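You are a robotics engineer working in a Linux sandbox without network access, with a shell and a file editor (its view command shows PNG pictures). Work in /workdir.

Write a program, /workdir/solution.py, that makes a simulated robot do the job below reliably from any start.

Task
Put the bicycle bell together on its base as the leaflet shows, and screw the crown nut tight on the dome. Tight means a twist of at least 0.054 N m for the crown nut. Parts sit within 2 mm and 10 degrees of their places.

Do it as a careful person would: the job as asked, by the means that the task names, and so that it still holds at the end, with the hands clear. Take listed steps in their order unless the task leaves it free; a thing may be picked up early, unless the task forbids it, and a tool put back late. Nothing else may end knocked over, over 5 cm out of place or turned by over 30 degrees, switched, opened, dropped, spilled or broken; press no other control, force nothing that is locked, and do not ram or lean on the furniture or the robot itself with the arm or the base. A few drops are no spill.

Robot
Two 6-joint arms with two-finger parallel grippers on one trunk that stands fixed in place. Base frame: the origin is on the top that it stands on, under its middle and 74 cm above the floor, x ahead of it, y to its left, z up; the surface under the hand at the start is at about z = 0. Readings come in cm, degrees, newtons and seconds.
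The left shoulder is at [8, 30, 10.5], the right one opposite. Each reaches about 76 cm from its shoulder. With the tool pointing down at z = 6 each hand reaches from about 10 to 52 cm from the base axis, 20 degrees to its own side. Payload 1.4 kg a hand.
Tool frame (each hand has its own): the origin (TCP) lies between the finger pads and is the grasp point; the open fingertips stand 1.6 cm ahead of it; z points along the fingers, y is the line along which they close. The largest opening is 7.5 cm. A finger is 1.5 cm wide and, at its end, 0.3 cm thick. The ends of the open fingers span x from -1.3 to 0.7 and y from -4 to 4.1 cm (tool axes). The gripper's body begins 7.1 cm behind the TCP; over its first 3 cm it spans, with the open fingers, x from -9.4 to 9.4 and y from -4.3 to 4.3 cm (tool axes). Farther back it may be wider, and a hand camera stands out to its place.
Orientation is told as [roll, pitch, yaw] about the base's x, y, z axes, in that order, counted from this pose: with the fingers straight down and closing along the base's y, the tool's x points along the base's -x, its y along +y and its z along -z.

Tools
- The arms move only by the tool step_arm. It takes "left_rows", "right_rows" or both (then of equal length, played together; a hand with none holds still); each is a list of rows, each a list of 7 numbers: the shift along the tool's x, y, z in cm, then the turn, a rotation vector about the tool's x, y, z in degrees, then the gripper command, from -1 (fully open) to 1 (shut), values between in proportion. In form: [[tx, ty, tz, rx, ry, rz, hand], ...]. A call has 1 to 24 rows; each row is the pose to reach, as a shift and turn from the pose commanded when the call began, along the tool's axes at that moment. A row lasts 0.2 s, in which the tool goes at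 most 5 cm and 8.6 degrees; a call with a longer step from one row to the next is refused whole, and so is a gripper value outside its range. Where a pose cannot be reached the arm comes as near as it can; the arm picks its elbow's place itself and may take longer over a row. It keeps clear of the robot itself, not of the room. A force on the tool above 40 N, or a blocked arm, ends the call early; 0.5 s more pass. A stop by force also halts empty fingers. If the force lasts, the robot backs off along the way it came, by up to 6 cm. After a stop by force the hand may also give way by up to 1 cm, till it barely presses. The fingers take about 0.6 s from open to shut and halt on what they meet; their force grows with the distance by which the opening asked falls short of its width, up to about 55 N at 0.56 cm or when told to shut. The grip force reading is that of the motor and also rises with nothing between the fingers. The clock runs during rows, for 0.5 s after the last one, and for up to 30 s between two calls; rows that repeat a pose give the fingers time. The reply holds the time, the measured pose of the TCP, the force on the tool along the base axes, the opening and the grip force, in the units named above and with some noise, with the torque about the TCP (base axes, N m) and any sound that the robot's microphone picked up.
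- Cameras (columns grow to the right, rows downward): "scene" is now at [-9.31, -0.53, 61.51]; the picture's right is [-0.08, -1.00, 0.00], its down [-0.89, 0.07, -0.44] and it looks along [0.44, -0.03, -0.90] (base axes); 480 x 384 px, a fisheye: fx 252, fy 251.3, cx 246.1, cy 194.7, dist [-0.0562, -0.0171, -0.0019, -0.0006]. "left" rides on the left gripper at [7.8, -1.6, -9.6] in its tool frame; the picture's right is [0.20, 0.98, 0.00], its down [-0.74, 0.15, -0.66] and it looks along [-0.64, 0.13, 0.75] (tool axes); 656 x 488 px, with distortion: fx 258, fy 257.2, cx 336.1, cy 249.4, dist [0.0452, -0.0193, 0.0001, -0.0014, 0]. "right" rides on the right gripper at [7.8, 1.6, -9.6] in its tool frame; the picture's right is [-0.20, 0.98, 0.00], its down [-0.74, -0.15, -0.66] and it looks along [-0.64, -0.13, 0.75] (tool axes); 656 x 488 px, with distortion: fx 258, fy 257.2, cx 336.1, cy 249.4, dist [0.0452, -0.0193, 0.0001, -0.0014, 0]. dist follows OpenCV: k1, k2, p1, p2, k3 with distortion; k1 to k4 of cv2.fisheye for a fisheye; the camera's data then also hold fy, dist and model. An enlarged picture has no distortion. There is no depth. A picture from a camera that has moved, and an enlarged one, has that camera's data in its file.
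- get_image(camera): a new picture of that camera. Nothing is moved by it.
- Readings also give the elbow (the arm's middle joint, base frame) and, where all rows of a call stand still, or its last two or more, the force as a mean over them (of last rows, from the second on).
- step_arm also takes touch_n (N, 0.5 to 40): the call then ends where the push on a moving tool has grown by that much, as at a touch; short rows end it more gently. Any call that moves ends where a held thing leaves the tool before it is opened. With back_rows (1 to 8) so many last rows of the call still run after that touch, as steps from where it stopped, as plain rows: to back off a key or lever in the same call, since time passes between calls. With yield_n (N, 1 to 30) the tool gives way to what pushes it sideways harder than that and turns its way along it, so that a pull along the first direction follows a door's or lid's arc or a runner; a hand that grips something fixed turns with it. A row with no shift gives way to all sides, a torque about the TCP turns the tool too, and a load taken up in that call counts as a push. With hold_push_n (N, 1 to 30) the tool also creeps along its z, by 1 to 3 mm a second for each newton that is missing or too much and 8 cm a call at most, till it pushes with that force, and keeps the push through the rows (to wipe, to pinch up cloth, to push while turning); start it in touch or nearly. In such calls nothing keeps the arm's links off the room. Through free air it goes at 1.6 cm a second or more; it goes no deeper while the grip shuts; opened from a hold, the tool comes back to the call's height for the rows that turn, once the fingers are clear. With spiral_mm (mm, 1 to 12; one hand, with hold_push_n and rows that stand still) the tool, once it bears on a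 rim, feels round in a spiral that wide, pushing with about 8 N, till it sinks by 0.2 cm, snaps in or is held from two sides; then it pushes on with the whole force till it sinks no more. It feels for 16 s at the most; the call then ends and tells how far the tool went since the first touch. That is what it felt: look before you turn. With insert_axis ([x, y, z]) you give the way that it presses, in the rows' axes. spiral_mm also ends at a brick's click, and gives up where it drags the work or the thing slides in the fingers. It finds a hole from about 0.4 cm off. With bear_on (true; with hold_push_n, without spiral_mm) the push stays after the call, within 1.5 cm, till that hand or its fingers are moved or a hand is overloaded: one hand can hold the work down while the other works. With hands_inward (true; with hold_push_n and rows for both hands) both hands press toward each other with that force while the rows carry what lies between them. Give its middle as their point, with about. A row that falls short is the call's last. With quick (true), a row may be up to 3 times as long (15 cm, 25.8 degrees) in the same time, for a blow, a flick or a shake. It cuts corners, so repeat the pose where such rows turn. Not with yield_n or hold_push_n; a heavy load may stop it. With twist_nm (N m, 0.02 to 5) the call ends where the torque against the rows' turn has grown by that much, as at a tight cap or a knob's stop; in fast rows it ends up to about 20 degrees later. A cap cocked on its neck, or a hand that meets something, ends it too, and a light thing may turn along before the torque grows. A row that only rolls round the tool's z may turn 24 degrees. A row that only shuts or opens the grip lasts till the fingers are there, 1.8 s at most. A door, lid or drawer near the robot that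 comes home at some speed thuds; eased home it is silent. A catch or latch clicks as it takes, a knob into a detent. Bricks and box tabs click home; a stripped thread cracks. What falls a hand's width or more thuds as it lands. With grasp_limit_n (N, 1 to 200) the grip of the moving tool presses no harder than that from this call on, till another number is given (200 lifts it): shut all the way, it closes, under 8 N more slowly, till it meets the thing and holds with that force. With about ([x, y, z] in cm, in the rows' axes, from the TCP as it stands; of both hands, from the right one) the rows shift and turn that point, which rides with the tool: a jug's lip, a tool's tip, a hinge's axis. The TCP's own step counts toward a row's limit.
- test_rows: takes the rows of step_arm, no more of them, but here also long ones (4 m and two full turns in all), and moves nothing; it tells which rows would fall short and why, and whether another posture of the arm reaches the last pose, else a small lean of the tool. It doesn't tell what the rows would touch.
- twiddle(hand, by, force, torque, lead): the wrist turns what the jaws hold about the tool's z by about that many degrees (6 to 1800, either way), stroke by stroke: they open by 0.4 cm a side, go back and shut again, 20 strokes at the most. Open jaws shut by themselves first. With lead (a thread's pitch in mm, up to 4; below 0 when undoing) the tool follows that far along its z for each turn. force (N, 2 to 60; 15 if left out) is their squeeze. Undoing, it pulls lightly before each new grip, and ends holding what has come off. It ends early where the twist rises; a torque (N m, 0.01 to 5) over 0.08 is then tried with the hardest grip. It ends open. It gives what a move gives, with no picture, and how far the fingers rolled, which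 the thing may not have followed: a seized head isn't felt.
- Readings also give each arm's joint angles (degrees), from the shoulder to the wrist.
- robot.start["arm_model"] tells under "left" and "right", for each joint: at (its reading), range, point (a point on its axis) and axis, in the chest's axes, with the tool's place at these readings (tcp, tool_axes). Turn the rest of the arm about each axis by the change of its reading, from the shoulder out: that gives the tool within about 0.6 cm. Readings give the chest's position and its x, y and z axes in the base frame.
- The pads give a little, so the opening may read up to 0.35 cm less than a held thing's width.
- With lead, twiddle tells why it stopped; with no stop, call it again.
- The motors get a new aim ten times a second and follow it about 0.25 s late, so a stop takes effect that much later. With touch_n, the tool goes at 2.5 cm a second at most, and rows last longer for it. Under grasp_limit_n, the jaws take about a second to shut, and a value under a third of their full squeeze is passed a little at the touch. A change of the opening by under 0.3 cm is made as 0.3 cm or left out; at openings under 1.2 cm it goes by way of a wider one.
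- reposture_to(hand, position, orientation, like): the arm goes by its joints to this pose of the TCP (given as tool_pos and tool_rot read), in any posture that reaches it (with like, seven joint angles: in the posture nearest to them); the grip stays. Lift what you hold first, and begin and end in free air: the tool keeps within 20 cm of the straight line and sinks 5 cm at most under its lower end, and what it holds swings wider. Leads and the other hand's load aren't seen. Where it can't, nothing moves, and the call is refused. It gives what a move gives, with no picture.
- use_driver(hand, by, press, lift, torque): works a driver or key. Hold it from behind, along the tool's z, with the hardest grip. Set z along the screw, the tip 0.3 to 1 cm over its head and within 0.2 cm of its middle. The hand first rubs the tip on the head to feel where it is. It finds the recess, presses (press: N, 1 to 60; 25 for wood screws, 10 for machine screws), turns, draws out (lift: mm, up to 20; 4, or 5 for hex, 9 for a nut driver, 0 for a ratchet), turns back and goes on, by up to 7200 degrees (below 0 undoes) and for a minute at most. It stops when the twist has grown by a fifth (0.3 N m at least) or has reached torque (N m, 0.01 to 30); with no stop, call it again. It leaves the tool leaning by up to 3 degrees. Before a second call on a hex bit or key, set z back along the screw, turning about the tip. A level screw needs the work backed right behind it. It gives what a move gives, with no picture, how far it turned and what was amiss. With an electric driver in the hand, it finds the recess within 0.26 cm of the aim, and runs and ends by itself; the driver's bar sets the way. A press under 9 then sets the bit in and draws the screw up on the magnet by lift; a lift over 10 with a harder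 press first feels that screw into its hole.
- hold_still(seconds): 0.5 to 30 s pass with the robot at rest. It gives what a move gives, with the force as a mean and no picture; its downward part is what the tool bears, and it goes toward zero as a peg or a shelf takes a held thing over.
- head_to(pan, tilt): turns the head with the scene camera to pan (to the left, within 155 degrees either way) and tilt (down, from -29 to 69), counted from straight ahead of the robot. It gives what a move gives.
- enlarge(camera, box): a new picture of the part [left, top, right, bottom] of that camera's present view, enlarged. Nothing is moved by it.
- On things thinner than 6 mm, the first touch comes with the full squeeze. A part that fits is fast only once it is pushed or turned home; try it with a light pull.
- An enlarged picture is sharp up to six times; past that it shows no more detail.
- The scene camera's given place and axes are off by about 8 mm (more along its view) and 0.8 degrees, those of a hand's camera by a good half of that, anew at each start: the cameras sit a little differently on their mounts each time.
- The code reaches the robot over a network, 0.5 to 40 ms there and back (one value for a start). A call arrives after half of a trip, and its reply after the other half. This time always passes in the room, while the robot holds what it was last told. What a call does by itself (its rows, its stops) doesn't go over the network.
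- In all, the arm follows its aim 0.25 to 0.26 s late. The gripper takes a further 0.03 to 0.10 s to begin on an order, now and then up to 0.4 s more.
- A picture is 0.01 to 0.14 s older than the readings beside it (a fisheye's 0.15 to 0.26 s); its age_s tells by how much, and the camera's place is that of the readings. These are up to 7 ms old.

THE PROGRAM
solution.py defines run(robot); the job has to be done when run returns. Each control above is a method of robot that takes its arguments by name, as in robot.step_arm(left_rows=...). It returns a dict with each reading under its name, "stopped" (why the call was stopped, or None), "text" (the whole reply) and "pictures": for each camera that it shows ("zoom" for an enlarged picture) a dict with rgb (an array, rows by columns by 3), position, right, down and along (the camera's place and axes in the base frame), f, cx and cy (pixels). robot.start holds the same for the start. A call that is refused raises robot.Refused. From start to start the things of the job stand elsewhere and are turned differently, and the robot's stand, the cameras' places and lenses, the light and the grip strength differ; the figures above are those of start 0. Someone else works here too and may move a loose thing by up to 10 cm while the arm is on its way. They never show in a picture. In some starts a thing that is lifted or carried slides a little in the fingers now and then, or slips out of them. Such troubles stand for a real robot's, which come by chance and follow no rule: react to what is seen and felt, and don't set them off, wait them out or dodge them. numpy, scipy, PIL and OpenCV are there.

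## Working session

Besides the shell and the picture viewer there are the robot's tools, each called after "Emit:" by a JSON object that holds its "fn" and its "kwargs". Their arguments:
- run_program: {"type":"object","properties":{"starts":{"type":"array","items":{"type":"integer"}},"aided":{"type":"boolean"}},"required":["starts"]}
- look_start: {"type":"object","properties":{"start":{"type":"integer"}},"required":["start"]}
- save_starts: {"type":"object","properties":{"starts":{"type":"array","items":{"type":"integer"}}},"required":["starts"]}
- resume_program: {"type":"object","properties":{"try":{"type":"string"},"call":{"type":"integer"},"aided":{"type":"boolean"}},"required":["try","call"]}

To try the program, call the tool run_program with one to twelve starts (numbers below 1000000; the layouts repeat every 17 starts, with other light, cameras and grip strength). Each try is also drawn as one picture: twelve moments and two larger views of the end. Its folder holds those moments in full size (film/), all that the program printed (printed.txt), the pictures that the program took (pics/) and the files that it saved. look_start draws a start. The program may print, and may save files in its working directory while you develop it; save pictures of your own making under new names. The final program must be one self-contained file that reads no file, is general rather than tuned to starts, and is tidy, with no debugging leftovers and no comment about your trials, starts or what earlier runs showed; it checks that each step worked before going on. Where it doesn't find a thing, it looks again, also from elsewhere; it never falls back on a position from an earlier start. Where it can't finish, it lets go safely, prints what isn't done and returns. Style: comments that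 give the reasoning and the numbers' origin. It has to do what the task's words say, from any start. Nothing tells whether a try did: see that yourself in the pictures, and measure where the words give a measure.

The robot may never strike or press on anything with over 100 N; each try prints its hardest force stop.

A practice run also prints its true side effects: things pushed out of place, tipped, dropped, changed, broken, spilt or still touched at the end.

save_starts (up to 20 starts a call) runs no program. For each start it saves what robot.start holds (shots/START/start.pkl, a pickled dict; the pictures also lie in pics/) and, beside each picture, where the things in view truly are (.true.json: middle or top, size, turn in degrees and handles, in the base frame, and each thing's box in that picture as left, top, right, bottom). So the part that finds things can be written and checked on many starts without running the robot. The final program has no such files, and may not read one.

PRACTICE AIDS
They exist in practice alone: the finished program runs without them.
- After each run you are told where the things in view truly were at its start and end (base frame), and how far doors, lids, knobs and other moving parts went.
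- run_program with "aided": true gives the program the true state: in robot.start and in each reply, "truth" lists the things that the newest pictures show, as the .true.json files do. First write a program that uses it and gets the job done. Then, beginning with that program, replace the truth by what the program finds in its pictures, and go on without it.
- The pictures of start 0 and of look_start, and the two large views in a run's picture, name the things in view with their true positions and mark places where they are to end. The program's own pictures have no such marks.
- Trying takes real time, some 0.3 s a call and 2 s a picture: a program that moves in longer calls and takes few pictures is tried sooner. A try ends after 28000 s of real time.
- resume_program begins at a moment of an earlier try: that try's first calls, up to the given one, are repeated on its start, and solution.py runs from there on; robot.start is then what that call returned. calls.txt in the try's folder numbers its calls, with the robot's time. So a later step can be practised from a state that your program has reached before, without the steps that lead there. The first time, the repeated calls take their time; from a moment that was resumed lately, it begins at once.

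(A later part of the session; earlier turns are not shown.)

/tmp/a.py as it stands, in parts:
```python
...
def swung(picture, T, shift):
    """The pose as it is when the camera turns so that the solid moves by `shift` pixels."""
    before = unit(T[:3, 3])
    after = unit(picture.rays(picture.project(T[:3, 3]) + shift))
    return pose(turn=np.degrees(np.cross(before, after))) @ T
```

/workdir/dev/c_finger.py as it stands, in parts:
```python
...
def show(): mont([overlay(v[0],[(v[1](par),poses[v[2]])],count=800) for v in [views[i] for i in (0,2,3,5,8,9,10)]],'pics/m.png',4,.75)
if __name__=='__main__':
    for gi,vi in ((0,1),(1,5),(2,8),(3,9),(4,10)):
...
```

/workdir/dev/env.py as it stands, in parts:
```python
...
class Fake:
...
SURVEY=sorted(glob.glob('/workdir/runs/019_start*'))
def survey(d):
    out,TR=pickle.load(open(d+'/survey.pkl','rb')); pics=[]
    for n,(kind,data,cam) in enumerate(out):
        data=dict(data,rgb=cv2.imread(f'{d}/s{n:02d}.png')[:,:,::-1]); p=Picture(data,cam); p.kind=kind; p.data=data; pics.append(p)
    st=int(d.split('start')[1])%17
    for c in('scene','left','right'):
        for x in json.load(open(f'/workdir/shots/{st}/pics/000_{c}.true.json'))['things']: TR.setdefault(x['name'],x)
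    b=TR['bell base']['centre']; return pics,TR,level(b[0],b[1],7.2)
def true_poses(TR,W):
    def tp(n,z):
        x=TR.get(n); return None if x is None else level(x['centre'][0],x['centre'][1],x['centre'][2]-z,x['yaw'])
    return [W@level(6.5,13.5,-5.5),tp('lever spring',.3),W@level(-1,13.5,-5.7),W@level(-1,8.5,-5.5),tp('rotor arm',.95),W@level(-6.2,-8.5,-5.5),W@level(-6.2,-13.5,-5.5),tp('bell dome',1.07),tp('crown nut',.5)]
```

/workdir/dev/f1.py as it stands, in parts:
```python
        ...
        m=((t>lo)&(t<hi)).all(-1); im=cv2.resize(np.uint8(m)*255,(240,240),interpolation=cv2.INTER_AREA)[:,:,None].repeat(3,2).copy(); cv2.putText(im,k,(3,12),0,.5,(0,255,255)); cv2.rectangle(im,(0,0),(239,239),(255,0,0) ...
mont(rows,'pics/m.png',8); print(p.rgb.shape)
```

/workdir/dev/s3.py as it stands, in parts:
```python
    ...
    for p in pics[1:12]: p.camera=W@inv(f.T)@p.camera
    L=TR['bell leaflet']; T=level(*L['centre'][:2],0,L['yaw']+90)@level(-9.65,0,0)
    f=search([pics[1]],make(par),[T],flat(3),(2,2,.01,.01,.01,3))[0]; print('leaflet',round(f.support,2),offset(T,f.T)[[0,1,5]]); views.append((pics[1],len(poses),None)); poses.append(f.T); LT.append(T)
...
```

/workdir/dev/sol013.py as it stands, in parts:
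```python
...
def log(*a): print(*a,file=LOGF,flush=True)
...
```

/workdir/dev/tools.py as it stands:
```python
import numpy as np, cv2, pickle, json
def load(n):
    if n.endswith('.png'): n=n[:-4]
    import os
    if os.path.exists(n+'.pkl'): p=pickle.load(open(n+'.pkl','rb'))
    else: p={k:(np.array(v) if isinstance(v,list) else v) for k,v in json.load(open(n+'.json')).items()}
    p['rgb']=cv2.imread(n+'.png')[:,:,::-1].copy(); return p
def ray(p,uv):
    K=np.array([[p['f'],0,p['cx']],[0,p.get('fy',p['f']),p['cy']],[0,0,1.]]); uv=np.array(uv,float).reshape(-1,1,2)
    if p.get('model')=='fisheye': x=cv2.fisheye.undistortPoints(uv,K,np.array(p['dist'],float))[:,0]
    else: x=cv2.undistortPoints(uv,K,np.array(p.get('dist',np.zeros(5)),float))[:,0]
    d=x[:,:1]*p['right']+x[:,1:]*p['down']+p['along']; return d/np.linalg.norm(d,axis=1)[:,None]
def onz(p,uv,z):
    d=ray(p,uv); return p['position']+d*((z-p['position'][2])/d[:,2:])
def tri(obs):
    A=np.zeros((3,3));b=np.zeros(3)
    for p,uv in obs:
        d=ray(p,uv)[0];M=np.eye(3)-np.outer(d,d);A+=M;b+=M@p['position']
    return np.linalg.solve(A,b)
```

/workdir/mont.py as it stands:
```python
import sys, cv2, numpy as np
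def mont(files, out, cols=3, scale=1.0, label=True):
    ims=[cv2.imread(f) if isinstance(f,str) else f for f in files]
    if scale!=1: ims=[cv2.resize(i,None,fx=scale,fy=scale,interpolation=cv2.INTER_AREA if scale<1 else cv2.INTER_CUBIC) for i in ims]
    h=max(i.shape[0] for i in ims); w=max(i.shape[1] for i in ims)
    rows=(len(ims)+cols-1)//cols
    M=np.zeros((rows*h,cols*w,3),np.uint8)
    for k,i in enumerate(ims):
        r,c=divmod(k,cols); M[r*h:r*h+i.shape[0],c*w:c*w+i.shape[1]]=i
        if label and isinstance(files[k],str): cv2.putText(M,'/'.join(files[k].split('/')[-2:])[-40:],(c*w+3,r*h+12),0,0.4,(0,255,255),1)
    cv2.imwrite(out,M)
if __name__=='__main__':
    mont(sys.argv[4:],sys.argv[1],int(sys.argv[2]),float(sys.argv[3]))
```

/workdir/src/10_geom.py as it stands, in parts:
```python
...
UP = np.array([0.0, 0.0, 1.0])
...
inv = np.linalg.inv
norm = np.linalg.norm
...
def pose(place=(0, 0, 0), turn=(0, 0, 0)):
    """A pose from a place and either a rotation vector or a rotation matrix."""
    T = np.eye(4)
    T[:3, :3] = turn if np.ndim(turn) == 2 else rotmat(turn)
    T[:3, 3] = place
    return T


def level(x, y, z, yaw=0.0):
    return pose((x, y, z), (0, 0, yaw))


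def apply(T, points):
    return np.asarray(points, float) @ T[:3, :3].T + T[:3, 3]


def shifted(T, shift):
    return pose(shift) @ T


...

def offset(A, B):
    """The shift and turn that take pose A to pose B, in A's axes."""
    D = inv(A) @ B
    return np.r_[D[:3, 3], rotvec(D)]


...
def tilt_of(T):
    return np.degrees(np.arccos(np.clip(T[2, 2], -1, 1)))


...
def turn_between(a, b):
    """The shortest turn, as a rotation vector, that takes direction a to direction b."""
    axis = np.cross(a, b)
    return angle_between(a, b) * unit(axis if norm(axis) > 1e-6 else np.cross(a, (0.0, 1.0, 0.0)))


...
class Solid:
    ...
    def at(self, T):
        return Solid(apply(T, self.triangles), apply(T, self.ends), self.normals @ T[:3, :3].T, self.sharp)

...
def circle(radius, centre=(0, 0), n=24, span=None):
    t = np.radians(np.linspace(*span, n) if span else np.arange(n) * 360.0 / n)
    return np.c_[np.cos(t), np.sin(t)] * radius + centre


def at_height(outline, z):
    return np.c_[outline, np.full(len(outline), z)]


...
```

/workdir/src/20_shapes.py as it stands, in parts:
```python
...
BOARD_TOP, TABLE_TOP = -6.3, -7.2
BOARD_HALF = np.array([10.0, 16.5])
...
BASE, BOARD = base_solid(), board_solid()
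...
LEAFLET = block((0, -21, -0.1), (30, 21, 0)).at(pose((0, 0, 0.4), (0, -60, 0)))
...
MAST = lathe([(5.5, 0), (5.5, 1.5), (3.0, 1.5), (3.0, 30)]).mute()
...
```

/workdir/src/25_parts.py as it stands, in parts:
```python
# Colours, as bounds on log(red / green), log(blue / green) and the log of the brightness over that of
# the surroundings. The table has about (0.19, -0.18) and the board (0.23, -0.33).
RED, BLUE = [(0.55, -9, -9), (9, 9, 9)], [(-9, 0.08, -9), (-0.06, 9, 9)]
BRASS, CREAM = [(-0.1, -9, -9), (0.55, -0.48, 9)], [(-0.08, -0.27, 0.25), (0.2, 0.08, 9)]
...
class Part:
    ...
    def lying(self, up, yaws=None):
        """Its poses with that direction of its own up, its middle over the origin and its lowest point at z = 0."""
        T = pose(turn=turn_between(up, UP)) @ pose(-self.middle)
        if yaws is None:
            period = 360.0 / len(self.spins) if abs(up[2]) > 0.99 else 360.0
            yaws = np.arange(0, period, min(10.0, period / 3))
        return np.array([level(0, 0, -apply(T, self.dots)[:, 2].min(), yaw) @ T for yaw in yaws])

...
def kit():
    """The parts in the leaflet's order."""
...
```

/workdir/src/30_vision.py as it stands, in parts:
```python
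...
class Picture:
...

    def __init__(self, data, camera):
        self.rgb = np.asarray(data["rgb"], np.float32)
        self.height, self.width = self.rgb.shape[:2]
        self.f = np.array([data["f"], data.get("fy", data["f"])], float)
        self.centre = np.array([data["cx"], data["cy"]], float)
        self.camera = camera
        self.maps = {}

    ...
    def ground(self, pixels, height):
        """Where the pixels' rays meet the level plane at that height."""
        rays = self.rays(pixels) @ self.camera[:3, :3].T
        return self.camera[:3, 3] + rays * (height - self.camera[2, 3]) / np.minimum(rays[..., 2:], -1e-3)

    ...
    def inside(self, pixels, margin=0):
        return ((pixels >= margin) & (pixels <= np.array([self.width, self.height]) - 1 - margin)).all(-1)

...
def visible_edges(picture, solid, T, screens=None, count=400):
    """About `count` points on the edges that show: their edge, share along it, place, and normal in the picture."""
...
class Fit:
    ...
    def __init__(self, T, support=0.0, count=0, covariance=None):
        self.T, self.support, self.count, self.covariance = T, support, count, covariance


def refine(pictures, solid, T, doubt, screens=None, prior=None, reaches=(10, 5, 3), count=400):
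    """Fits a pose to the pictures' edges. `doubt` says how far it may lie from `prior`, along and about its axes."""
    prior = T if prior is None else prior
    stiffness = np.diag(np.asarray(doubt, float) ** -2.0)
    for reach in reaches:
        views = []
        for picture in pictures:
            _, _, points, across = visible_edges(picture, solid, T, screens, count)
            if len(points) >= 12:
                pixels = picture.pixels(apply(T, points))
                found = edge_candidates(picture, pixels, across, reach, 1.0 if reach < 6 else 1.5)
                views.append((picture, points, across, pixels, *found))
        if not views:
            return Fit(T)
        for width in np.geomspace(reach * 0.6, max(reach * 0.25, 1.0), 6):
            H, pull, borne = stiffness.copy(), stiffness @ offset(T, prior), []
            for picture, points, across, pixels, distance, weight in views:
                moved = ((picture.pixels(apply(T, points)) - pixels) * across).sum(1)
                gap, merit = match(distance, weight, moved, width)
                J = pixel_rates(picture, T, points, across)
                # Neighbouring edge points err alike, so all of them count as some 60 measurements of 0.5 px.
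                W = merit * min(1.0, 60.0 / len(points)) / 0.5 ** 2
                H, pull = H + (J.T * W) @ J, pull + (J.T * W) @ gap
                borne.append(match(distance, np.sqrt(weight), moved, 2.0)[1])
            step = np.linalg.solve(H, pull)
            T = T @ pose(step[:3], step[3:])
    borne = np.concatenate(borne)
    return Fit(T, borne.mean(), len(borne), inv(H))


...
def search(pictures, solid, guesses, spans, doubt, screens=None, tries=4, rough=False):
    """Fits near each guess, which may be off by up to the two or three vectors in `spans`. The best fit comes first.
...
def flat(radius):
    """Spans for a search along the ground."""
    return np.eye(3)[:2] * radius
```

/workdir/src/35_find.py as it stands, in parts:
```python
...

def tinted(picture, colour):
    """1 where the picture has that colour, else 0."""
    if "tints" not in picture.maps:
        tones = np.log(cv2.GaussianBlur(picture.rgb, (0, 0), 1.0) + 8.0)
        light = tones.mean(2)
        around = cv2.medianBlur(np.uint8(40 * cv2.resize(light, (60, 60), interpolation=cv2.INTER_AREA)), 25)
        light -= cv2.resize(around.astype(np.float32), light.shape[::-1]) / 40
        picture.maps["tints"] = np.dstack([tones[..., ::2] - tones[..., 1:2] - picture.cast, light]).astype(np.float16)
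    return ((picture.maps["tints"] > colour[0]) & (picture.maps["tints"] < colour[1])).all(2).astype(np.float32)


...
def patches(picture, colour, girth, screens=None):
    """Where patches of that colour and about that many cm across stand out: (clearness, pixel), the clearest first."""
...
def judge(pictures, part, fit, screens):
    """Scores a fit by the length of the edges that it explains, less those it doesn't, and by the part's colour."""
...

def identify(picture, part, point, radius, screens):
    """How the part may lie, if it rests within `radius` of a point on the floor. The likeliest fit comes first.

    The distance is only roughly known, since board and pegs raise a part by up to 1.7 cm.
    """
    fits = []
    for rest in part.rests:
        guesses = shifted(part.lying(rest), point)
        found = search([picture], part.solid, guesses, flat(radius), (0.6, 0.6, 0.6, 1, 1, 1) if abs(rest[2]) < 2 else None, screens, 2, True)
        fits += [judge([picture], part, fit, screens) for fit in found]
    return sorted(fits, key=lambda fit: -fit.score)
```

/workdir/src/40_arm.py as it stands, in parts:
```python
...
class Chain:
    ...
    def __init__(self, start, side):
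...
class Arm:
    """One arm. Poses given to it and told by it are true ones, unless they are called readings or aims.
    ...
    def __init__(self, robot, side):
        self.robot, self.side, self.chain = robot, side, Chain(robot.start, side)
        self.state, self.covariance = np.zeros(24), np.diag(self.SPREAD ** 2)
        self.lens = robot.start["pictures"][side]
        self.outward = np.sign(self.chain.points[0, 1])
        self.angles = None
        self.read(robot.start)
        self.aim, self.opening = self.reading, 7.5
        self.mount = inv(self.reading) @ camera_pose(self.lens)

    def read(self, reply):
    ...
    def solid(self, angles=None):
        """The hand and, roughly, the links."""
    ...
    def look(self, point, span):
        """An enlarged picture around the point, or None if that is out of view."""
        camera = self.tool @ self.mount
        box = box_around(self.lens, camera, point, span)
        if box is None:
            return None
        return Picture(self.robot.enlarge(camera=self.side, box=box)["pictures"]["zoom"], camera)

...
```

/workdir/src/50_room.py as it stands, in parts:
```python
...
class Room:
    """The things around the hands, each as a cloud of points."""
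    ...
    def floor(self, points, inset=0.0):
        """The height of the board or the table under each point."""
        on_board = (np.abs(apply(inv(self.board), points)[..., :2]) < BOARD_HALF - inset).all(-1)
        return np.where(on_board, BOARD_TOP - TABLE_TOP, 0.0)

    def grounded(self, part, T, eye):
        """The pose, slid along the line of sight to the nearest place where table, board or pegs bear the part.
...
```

```bash
cd /workdir && cat > dev/f2.py <<'EOF'
exec(open('/workdir/dev/env.py').read())
room=Room()
for d in SURVEY:
    pics,TR,W=survey(d); room.board=W; out={}
    for p in pics[3:]:
        px=np.array(list(product(np.linspace(5,p.width-5,30),np.linspace(5,p.height-5,30)))); g=p.ground(px,0); t=np.log(p.read(px,cv2.blur(p.rgb,(5,5)))+8); uv=np.c_[t[:,::2]-t[:,1:2],np.exp(t.mean(1))]
        loc=np.abs(apply(inv(W),g)[:,:2]); b=(loc<BOARD_HALF-2).all(1)&(norm(loc,axis=1)>9); tb=(loc>BOARD_HALF+2).any(1)&(g[:,0]<W[0,3]+10)&(g[:,0]>10)&(np.abs(g[:,1])<30)
        out.setdefault(p.kind,[[],[]]); out[p.kind][0]+=list(uv[b]); out[p.kind][1]+=list(uv[tb])
    print(d[-3:],*[f"{k} B{np.median(v[0],0).round(2)} T{np.median(v[1],0).round(2)}" for k,v in out.items()])
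EOF
python3 dev/f2.py | tr -s ' '
```

```text
102 tile B[ 0.28 -0.37 129.87] T[ 0.24 -0.2 87.1 ] left B[ 0.31 -0.37 90.51] T[ 0.28 -0.23 64.76] right B[ 0.24 -0.34 121.3 ] T[ 0.21 -0.18 89.28]
103 tile B[ 0.21 -0.34 137.81] T[ 0.17 -0.18 94.24] left B[ 0.25 -0.36 118.09] T[ 0.2 -0.21 84.57] right B[ 0.18 -0.34 153.16] T[ 0.15 -0.2 98.62]
105 tile B[ 0.22 -0.29 160. ] T[ 0.18 -0.13 106.27] left B[ 0.21 -0.28 143.2 ] T[ 0.18 -0.14 99.07] right B[ 0.19 -0.28 162.09] T[ 0.16 -0.13 108.19]
106 tile B[ 0.22 -0.35 127.31] T[ 0.19 -0.19 83.97] left B[ 0.21 -0.35 101.31] T[ 0.18 -0.21 76.37] right B[ 0.25 -0.37 110.62] T[ 0.23 -0.21 74.24]
108 tile B[ 0.23 -0.36 137.14] T[ 0.2 -0.18 99.66] left B[ 0.25 -0.34 136.09] T[ 0.23 -0.2 92.67] right B[ 0.22 -0.33 153.74] T[ 0.22 -0.2 103.73]
109 tile B[ 0.25 -0.39 121.95] T[ 0.22 -0.23 84.13] left B[ 0.22 -0.37 100.22] T[ 0.18 -0.22 81.13] right B[ 0.26 -0.41 131.96] T[ 0.23 -0.25 91.91]
110 tile B[ 0.23 -0.39 118.52] T[ 0.2 -0.24 81.59] left B[ 0.24 -0.38 109.61] T[ 0.19 -0.23 73.96] right B[ 0.23 -0.39 117.37] T[ 0.21 -0.25 82.14]
112 tile B[ 0.22 -0.34 138.18] T[ 0.18 -0.17 93.16] left B[ 0.24 -0.34 129.89] T[ 0.2 -0.18 91.78] right B[ 0.26 -0.37 174.21] T[ 0.24 -0.23 110.52]
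113 tile B[ 0.23 -0.37 131.65] T[ 0.19 -0.17 92.8 ] left B[ 0.29 -0.42 106.96] T[ 0.24 -0.26 74.91] right B[ 0.16 -0.35 133.64] T[ 0.13 -0.18 90.49]
115 tile B[ 0.24 -0.38 136.84] T[ 0.21 -0.23 90.65] left B[ 0.2 -0.34 104.24] T[ 0.16 -0.21 76.89] right B[ 0.22 -0.36 105.35] T[ 0.2 -0.22 72.12]
116 tile B[ 0.29 -0.39 135.62] T[ 0.25 -0.22 95.77] left B[ 0.23 -0.34 102.8 ] T[ 0.2 -0.19 81.1 ] right B[ 0.32 -0.41 113.27] T[ 0.3 -0.25 77.26]
118 tile B[ 0.24 -0.34 122.58] T[ 0.18 -0.18 75.64] left B[ 0.23 -0.34 85.5 ] T[ 0.18 -0.2 62.22] right B[ 0.26 -0.37 112.09] T[ 0.21 -0.21 68.12]
```

```bash
cd /workdir && python3 - <<'EOF'
def sub(path, old, new, count=1):
    s=open(path).read(); assert s.count(old)>=1, (path, old); open(path,'w').write(s.replace(old,new,count))
v='src/30_vision.py'
sub(v,'''    """Fits a pose to the pictures' edges. `doubt` says how far it may lie from `prior`, along and about its axes."""
    prior = T if prior is None else prior
    stiffness = np.diag(np.asarray(doubt, float) ** -2.0)
''','''    """Fits a pose to the pictures' edges. `doubt` says how far it may lie from `prior`, along and about the room's axes."""
    prior = T if prior is None else prior
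    axes = np.kron(np.eye(2), prior[:3, :3])
    stiffness = axes.T @ np.diag(np.asarray(doubt, float) ** -2.0) @ axes
''')
sub(v,'''    def __init__(self, data, camera):
''','''    def __init__(self, data, camera, cast=(0.0, 0.0)):
''')
sub(v,"        self.camera = camera\n","        self.camera, self.cast = camera, cast\n")
sub(v,"self.covariance = T, support, count, covariance","self.covariance, self.score = T, support, count, covariance, 0.0")
sub('src/10_geom.py','''def offset(A, B):''','''def swung(T, pivot, turn):
    """The same, with the point and the turn in the room's axes."""
    return pose(pivot, turn) @ pose(-np.asarray(pivot)) @ T


def offset(A, B):''')
f='src/35_find.py'
s=open(f).read(); s=s[:s.index("def identify")]
s=s.replace('''def tinted(''','''def colour_cast(picture, board):
    """What light and camera add to the colours, judged by the board's."""
    grid = np.array(list(product(np.linspace(-1, 1, 21), repeat=2))) * BOARD_HALF
    pixels = picture.pixels(apply(board, at_height(grid, BOARD_TOP)))
    tones = np.log(picture.read(pixels) + 8.0)
    casts = tones[:, ::2] - tones[:, 1:2] - WOOD
    casts = casts[picture.inside(pixels) & (norm(casts, axis=1) < 0.17)]
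    return np.median(casts, 0) if len(casts) > 20 else np.zeros(2)


def tinted(''')
s+='''def identify(picture, part, point, radius, screens):
    """How the part may lie, if it rests within `radius` of a point on the floor. The likeliest fit comes first."""
    fits = []
    for rest in part.rests:
        fits += search([picture], part.solid, shifted(part.lying(rest), point), flat(radius), (0.6, 0.6, 0.6, 5, 5, 10),
                       screens, tries=2, rough=True)
    return sorted((judge([picture], part, fit, screens) for fit in fits), key=lambda fit: -fit.score)


def lean_of(part, T):
    """The turn, in the room's axes, that would lay the part on the nearest of its resting faces."""
    ups = np.concatenate([part.spins[:, :3, :3] @ rest for rest in part.rests]) @ T[:3, :3].T
    return turn_between(ups[ups[:, 2].argmax()], UP)


def polish(picture, part, fit, screens):
    """Finds out whether the part lies flat or leans on something, such as the board's edge."""
    middle = apply(fit.T, part.middle)
    resting = swung(fit.T, middle, lean_of(part, fit.T))
    guesses = [fit.T] + [swung(resting, middle, np.r_[turn, 0]) for turn in circle(18, n=6)]
    leaning = search([picture], part.solid, guesses, flat(0.3), (0.6, 0.6, 0.6, 10, 10, 10), screens)[0]
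    resting = refine([picture], part.solid, resting, (0.6, 0.6, 0.6, 0.2, 0.2, 5), screens)
    leans = norm(lean_of(part, leaning.T)) > 6 and leaning.support > resting.support + 0.04
    return judge([picture], part, leaning if leans else resting, screens)
'''
open(f,'w').write(s)
sub('src/25_parts.py','''# the surroundings. The table has about (0.19, -0.18) and the board (0.23, -0.33).
''','''# the surroundings. The board's wood has these values; the table's are about (0.2, -0.2).
WOOD = (0.235, -0.36)
''')
sub('src/40_arm.py','''["pictures"]["zoom"], camera)''','''["pictures"]["zoom"], camera, self.cast)''')
sub('src/40_arm.py','''        self.lens = robot.start["pictures"][side]
''','''        self.lens, self.cast = robot.start["pictures"][side], np.zeros(2)
''')
EOF
cat > dev/f3.py <<'EOF'
exec(open('/workdir/dev/env.py').read())
parts=kit(); room=Room(); kinds=sys.argv[1].split(',')
for d in [SURVEY[int(k)] for k in sys.argv[2:]] or SURVEY:
    t0=time.time(); pics,TR,W=survey(d); room.board=W
    f=search([pics[2]],BASE+BOARD,[W],flat(3),(2,2,1,.8,.8,1))[0]; f=refine(pics[1:3],BASE+BOARD,f.T,(2,2,1,.8,.8,1),prior=W)
    for p in pics[1:12]: p.camera=W@inv(f.T)@p.camera
    for k in ('tile','left','right'):
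        c=colour_cast(pics[1] if k=='tile' else [p for p in pics if p.kind==k][0],W)
        for p in pics: 
            if p.kind==k: p.cast=c
    L=TR['bell leaflet']; LT=level(*L['centre'][:2],0,L['yaw']+90)@level(-9.65,0,0)
    rb=Fake(int(d.split('start')[1])%17); arms=[Arm(rb,s) for s in('left','right')]
    screens=BASE.at(W)+LEAFLET.at(LT)+MAST+arms[0].solid()+arms[1].solid(); use=[p for p in pics[3:] if p.kind in kinds]; TP=true_poses(TR,W); out=[]
    for part,T in zip(parts,TP):
        c=sorted([(s,k,px) for k,p in enumerate(use) for s,px in patches(p,part.colour,part.girth,screens)[:3] if p.inside(px,12)],key=lambda x:-x[0]); res=[]; done=[]
        for s,k,px in c:
            p=use[k]; g=p.ground(px,.5); g=p.ground(px,room.floor(g)+.5); g[2]-=.5
            if any(norm(g-h)<1.5 for h in done): continue
            done.append(g); f=identify(p,part,g,.3*part.size+.3,screens)[0]; G=room.grounded(part,f.T,p.camera[:3,3])
            e=min(norm(apply(G,part.middle)-apply(X,part.middle)) for q,X in zip(parts,TP) if X is not None and q.name[-4:]==part.name[-4:]) if T is not None else 9
            res.append(f"{'*' if e<1.5 else ''}{s:.2f}/{f.support:.2f}/{f.score:.2f}"+(f"(e{e:.1f},t{tilt_of(G):.0f})" if e<1.5 else ''))
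            if len(done)>=3: break
        out.append(part.name.split()[-1]+' '+' '.join(res))
    print(d[-3:],round(time.time()-t0),'|'.join(out))
EOF
(python3 dev/f3.py tile 0 1 2 3 4 5 > /tmp/a.txt 2>&1 &  python3 dev/f3.py tile 6 7 8 9 10 11 > /tmp/b.txt 2>&1; wait; cat /tmp/a.txt /tmp/b.txt)
```

```text
102 15 lever *0.30/0.74/0.86(e0.1,t1)|spring 0.37/0.58/0.33 0.34/0.63/0.41 0.34/0.00/0.00|gear *0.44/0.76/1.19(e0.1,t3) 0.35/0.23/-0.18 0.24/0.34/-0.21|link *0.36/0.93/1.05(e0.1,t4)|arm 0.42/0.00/0.00 *0.34/0.81/0.92(e0.1,t2) 0.31/0.52/0.15|ring *0.44/0.86/1.49(e0.1,t3) *0.44/0.85/1.45(e0.1,t1) 0.42/0.55/0.49|ring *0.44/0.86/1.49(e0.1,t3) *0.44/0.85/1.45(e0.1,t1) 0.42/0.55/0.49|dome *0.45/0.65/0.46(e0.3,t4) 0.37/0.24/-0.31 0.35/0.23/-0.33|nut 0.45/0.86/1.36 *0.45/0.87/1.28(e0.1,t1) 0.45/0.82/1.22
103 15 lever *0.29/0.78/0.96(e0.1,t1)|spring 0.36/0.23/-0.06 0.34/0.55/0.24 0.32/0.32/-0.11|gear *0.43/0.75/1.14(e0.1,t1) 0.25/0.29/-0.37 0.21/0.41/0.02|link *0.35/0.93/1.06(e0.0,t1)|arm 0.34/0.57/0.25 0.34/0.52/0.21 0.33/0.00/-0.01|ring 0.45/0.57/0.57 *0.34/0.85/1.47(e0.0,t3) *0.28/0.85/1.47(e0.9,t7)|ring 0.45/0.57/0.57 *0.34/0.85/1.47(e0.0,t3) *0.28/0.85/1.47(e0.9,t7)|dome *0.44/0.66/0.49(e0.5,t7) 0.37/0.24/-0.30 0.36/0.21/-0.36|nut *0.47/0.82/1.23(e0.1,t179) 0.32/0.91/1.52 0.27/0.86/1.20
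105 14 lever *0.29/0.74/0.87(e0.0,t1)|spring 0.33/0.18/-0.22 0.33/0.63/0.41 0.32/0.63/0.42|gear *0.43/0.75/1.14(e0.0,t5) 0.17/0.28/-0.39 0.17/0.40/-0.00|link *0.35/0.93/1.07(e0.1,t4)|arm 0.33/0.54/0.19 *0.33/0.78/0.86(e0.1,t2) *0.33/0.78/0.86(e0.1,t2)|ring 0.46/0.60/0.65 *0.43/0.89/1.62(e0.1,t9) *0.23/0.83/1.14(e0.1,t3)|ring 0.46/0.60/0.65 *0.43/0.89/1.62(e0.1,t9) *0.23/0.83/1.14(e0.1,t3)|dome *0.45/0.60/0.42(e0.7,t178) 0.38/0.22/-0.35 0.37/0.24/-0.30|nut *0.48/0.88/1.35(e0.1,t2) 0.42/0.89/1.46 0.22/0.84/0.93
106 14 lever *0.30/0.77/0.93(e0.1,t1)|spring 0.42/0.19/-0.31 0.41/0.67/0.36 *0.34/0.88/0.95(e0.1,t1)|gear *0.43/0.76/1.20(e0.1,t3) 0.31/0.29/-0.18 0.27/0.27/-0.22|link *0.35/0.91/1.01(e0.1,t4)|arm 0.35/0.53/0.22 *0.35/0.85/0.99(e0.0,t5) 0.30/0.53/0.21|ring 0.46/0.63/0.70 *0.44/0.85/1.45(e0.0,t4) *0.44/0.82/1.36(e0.0,t3)|ring 0.46/0.63/0.70 *0.44/0.85/1.45(e0.0,t4) *0.44/0.82/1.36(e0.0,t3)|dome *0.40/0.74/0.53(e0.1,t2) 0.39/0.22/-0.34 0.38/0.26/-0.28|nut *0.47/0.85/1.24(e0.1,t3) 0.45/0.87/1.40 0.45/0.83/1.27
108 14 lever *0.29/0.77/0.91(e0.1,t1)|spring 0.41/0.64/0.33 0.38/0.50/0.19 0.35/0.55/0.28|gear *0.43/0.75/1.18(e0.1,t2) 0.36/0.40/-0.01 0.27/0.36/-0.13|link *0.34/0.92/1.02(e0.1,t2)|arm 0.36/0.54/0.29 *0.32/0.84/0.98(e0.1,t0) 0.28/0.45/0.08|ring 0.39/0.59/0.48 *0.31/0.58/0.53(e0.4,t2) *0.30/0.85/1.44(e0.1,t3)|ring 0.39/0.59/0.48 *0.31/0.58/0.53(e0.4,t2) *0.30/0.85/1.44(e0.1,t3)|dome *0.44/0.61/0.39(e0.3,t2) 0.38/0.25/-0.28 0.27/0.29/-0.21|nut *0.37/0.82/1.25(e0.2,t178) 0.30/0.82/0.94 0.29/0.84/1.23
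109 13 lever *0.30/0.74/0.86(e0.1,t1)|spring *0.38/0.85/0.91(e0.1,t1) 0.34/0.65/0.30 0.32/0.69/0.52|gear *0.44/0.67/0.92(e0.1,t3) 0.30/0.33/-0.24 0.28/0.37/-0.08|link *0.36/0.90/0.99(e0.1,t12)|arm *0.34/0.78/0.84(e0.1,t1) 0.27/0.56/0.26 0.21/0.40/0.00|ring 0.46/0.58/0.47 *0.45/0.84/1.42(e0.0,t4) *0.44/0.83/1.39(e0.1,t6)|ring 0.46/0.58/0.47 *0.45/0.84/1.42(e0.0,t4) *0.44/0.83/1.39(e0.1,t6)|dome *0.46/0.62/0.41(e0.6,t6) 0.39/0.25/-0.29 0.29/0.23/-0.38|nut *0.48/0.76/0.99(e0.1,t1) 0.46/0.84/1.30 0.46/0.83/1.26
110 14 lever *0.26/0.76/0.93(e0.1,t2)|spring 0.41/0.56/0.06 0.40/0.42/0.02 0.39/0.00/0.00|gear *0.44/0.76/1.17(e0.1,t2) 0.38/0.45/0.16|link *0.35/0.92/1.06(e0.1,t2)|arm 0.32/0.45/0.10 *0.31/0.84/1.00(e0.1,t1) *0.31/0.84/0.99(e0.1,t1)|ring *0.47/0.92/1.71(e0.1,t9) *0.47/0.91/1.70(e0.1,t8) 0.46/0.67/0.87|ring *0.47/0.92/1.71(e0.1,t9) *0.47/0.91/1.70(e0.1,t8) 0.46/0.67/0.87|dome 0.44/0.72/0.60 0.39/0.23/-0.32 0.27/0.24/-0.25|nut 0.48/0.91/1.54 0.47/0.88/1.45 *0.47/0.91/1.42(e0.1,t2)
112 14 lever *0.29/0.76/0.92(e0.1,t2)|spring 0.35/0.63/0.34 0.34/0.66/0.49 0.34/0.64/0.44|gear *0.43/0.73/1.09(e0.1,t3) 0.22/0.24/-0.52 0.20/0.33/-0.25|link *0.35/0.93/1.06(e0.1,t1)|arm *0.36/0.81/0.93(e0.1,t6) 0.34/0.00/0.00 0.33/0.45/0.07|ring 0.35/0.60/0.53 *0.28/0.84/1.28(e0.1,t5) *0.26/0.81/1.15(e0.0,t3)|ring 0.35/0.60/0.53 *0.28/0.84/1.28(e0.1,t5) *0.26/0.81/1.15(e0.0,t3)|dome 0.46/0.63/0.49 0.38/0.24/-0.30 0.36/0.22/-0.35|nut *0.34/0.89/0.98(e0.1,t0) 0.27/0.84/1.11 0.25/0.86/1.02
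113 14 lever *0.30/0.75/0.89(e0.1,t2)|spring *0.38/0.65/0.51(e0.3,t13) 0.35/0.67/0.50 0.35/0.62/0.41|gear *0.43/0.74/1.14(e0.1,t3) 0.29/0.25/-0.38 0.27/0.33/-0.22|link *0.36/0.91/1.01(e0.1,t7) 0.32/0.49/0.17 0.22/0.46/0.11|arm 0.34/0.00/0.00 *0.33/0.84/0.98(e0.0,t1) 0.32/0.48/0.16|ring 0.46/0.59/0.60 *0.41/0.85/1.45(e1.0,t3) *0.33/0.84/1.40(e0.0,t3)|ring 0.46/0.59/0.60 *0.41/0.85/1.45(e1.0,t3) *0.33/0.84/1.40(e0.0,t3)|dome *0.45/0.67/0.49(e0.1,t1) 0.38/0.25/-0.28 0.36/0.23/-0.32|nut *0.47/0.90/1.39(e0.1,t2) 0.42/0.84/1.29 0.33/0.82/1.25
115 13 lever *0.30/0.74/0.86(e0.1,t1)|spring *0.36/0.85/0.91(e0.0,t3) 0.32/0.14/-0.23 0.27/0.68/0.54|gear *0.44/0.74/1.13(e0.1,t2) 0.35/0.29/-0.35|link *0.36/0.92/1.03(e0.1,t3)|arm 0.40/0.00/0.00 *0.35/0.80/0.87(e0.0,t1) 0.32/0.42/0.02|ring 0.45/0.61/0.66 *0.45/0.84/1.39(e0.0,t4) *0.44/0.85/1.45(e0.0,t3)|ring 0.45/0.61/0.66 *0.45/0.84/1.39(e0.0,t4) *0.44/0.85/1.45(e0.0,t3)|dome 0.45/0.70/0.64 0.40/0.22/-0.33 0.37/0.24/-0.31|nut *0.47/0.79/1.08(e0.1,t83) 0.46/0.86/1.30 0.46/0.86/1.36
116 14 lever *0.30/0.73/0.84(e0.1,t1)|spring 0.34/0.70/0.56 0.33/0.58/0.34 0.32/0.00/0.00|gear *0.43/0.71/1.04(e0.3,t175) 0.31/0.34/-0.20 0.20/0.34/-0.06|link *0.36/0.93/1.04(e0.1,t10) 0.08/0.50/0.10|arm *0.33/0.82/0.93(e0.1,t1) 0.28/0.59/0.28 0.23/0.34/-0.02|ring 0.44/0.58/0.59 *0.44/0.84/1.41(e0.1,t2) *0.44/0.85/1.45(e0.1,t2)|ring 0.44/0.58/0.59 *0.44/0.84/1.41(e0.1,t2) *0.44/0.85/1.45(e0.1,t2)|dome *0.40/0.80/0.61(e0.1,t2) 0.40/0.29/-0.22 0.35/0.24/-0.30|nut *0.47/0.88/1.33(e0.1,t3) 0.45/0.84/1.31 0.45/0.84/1.29
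118 14 lever *0.28/0.74/0.87(e0.1,t1)|spring 0.40/0.17/-0.12 0.36/0.63/0.41 0.33/0.15/-0.17|gear *0.44/0.74/1.11(e0.1,t3) 0.20/0.31/-0.29 0.19/0.33/-0.21|link *0.35/0.94/1.11(e0.1,t7)|arm 0.32/0.54/0.26 0.30/0.54/0.22 0.24/0.39/-0.00|ring *0.46/0.92/1.72(e0.1,t14) *0.45/0.90/1.65(e0.1,t11) 0.44/0.59/0.61|ring *0.46/0.92/1.72(e0.1,t14) *0.45/0.90/1.65(e0.1,t11) 0.44/0.59/0.61|dome 0.45/0.68/0.60 0.38/0.26/-0.27 0.36/0.21/-0.36|nut *0.47/0.86/1.27(e0.1,t4) 0.46/0.88/1.36 0.46/0.86/1.36
```

```bash
cd /workdir && cat > dev/f4.py <<'EOF'
exec(open('/workdir/dev/env.py').read())
parts=kit(); room=Room()
def prep(d):
    pics,TR,W=survey(d); room.board=W
    f=search([pics[2]],BASE+BOARD,[W],flat(3),(2,2,1,.8,.8,1))[0]; f=refine(pics[1:3],BASE+BOARD,f.T,(2,2,1,.8,.8,1),prior=W)
    for p in pics[1:12]: p.camera=W@inv(f.T)@p.camera
    for k in ('tile','left','right'):
        c=colour_cast(pics[1] if k=='tile' else [p for p in pics if p.kind==k][0],W)
        for p in pics: 
            if p.kind==k: p.cast=c
    L=TR['bell leaflet']; LT=level(*L['centre'][:2],0,L['yaw']+90)@level(-9.65,0,0)
    rb=Fake(int(d.split('start')[1])%17); arms=[Arm(rb,s) for s in('left','right')]
    return pics,TR,W,BASE.at(W)+LEAFLET.at(LT)+MAST+arms[0].solid()+arms[1].solid()
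def chip(p,part,T,label,screens=None,n=160):
    c=p.pixels(apply(T,part.middle)); r=max(40,int(p.f[0]/norm(T[:3,3]-p.camera[:3,3])*part.size*.8)); z=n/(2*r)
    im=cv2.warpAffine(np.uint8(255*(p.rgb/255)**.7)[:,:,::-1],np.array([[z,0,n/2-z*c[0]],[0,z,n/2-z*c[1]]]),(n,n),flags=cv2.INTER_CUBIC)
    for u in ((p.pixels(apply(T,visible_edges(p,part.solid,T,screens,70)[2]))-c)*z+n/2).round().astype(int):
        if 0<=u.min() and u.max()<n: im[u[1],u[0]]=(0,255,0)
    cv2.putText(im,label,(2,11),0,.38,(0,255,255)); return im
if __name__=='__main__':
  rows=[]
  for k,pi in [(0,1),(1,1),(6,1),(11,1),(11,4),(6,7),(9,7)]:
    pics,TR,W,screens=prep(SURVEY[k]); part=parts[pi]; use=pics[3:12]
    c=sorted([(s,k,px) for k,p in enumerate(use) for s,px in patches(p,part.colour,part.girth,screens) if p.inside(px,12)],key=lambda x:-x[0]); row=[]; done=[]
    for s,k,px in c:
        p=use[k]; g=p.ground(px,.5); g=p.ground(px,room.floor(g)+.5); g[2]-=.5
        if any(norm(g-h)<1.5 for h in done): continue
        done.append(g); f=identify(p,part,g,.3*part.size+.3,screens)[0]; row.append(chip(p,part,f.T,f'{s:.2f} {f.support:.2f} {f.score:.2f} {g[0]:.0f},{g[1]:.0f}',screens))
        if len(row)==10: break
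    print(len(c),TR[part.name]['centre'],apply(f.T,part.middle)); rows+=row+[row[0]*0]*(10-len(row))
  mont(rows,'pics/m.png',10)
EOF
python3 dev/f4.py
```

```text
105 [31.4, -11.3, 1.2] [ 52.273 -33.87    0.431]
86 [35.7, -12.1, 1.2] [41.957  6.947  0.067]
119 [22.3, -1.8, 1.2] [ 12.839 -21.129   0.387]
114 [21.1, -6.6, 1.2] [34.961 -8.052  0.414]
25 [6.8, -4.6, 1.0] [21.212 -7.168  1.455]
9 [23.8, -30.5, 1.6] [ 17.385 -30.843   1.105]
12 [32.9, -13.0, 2.0] [ 53.68  -33.579   0.866]
```

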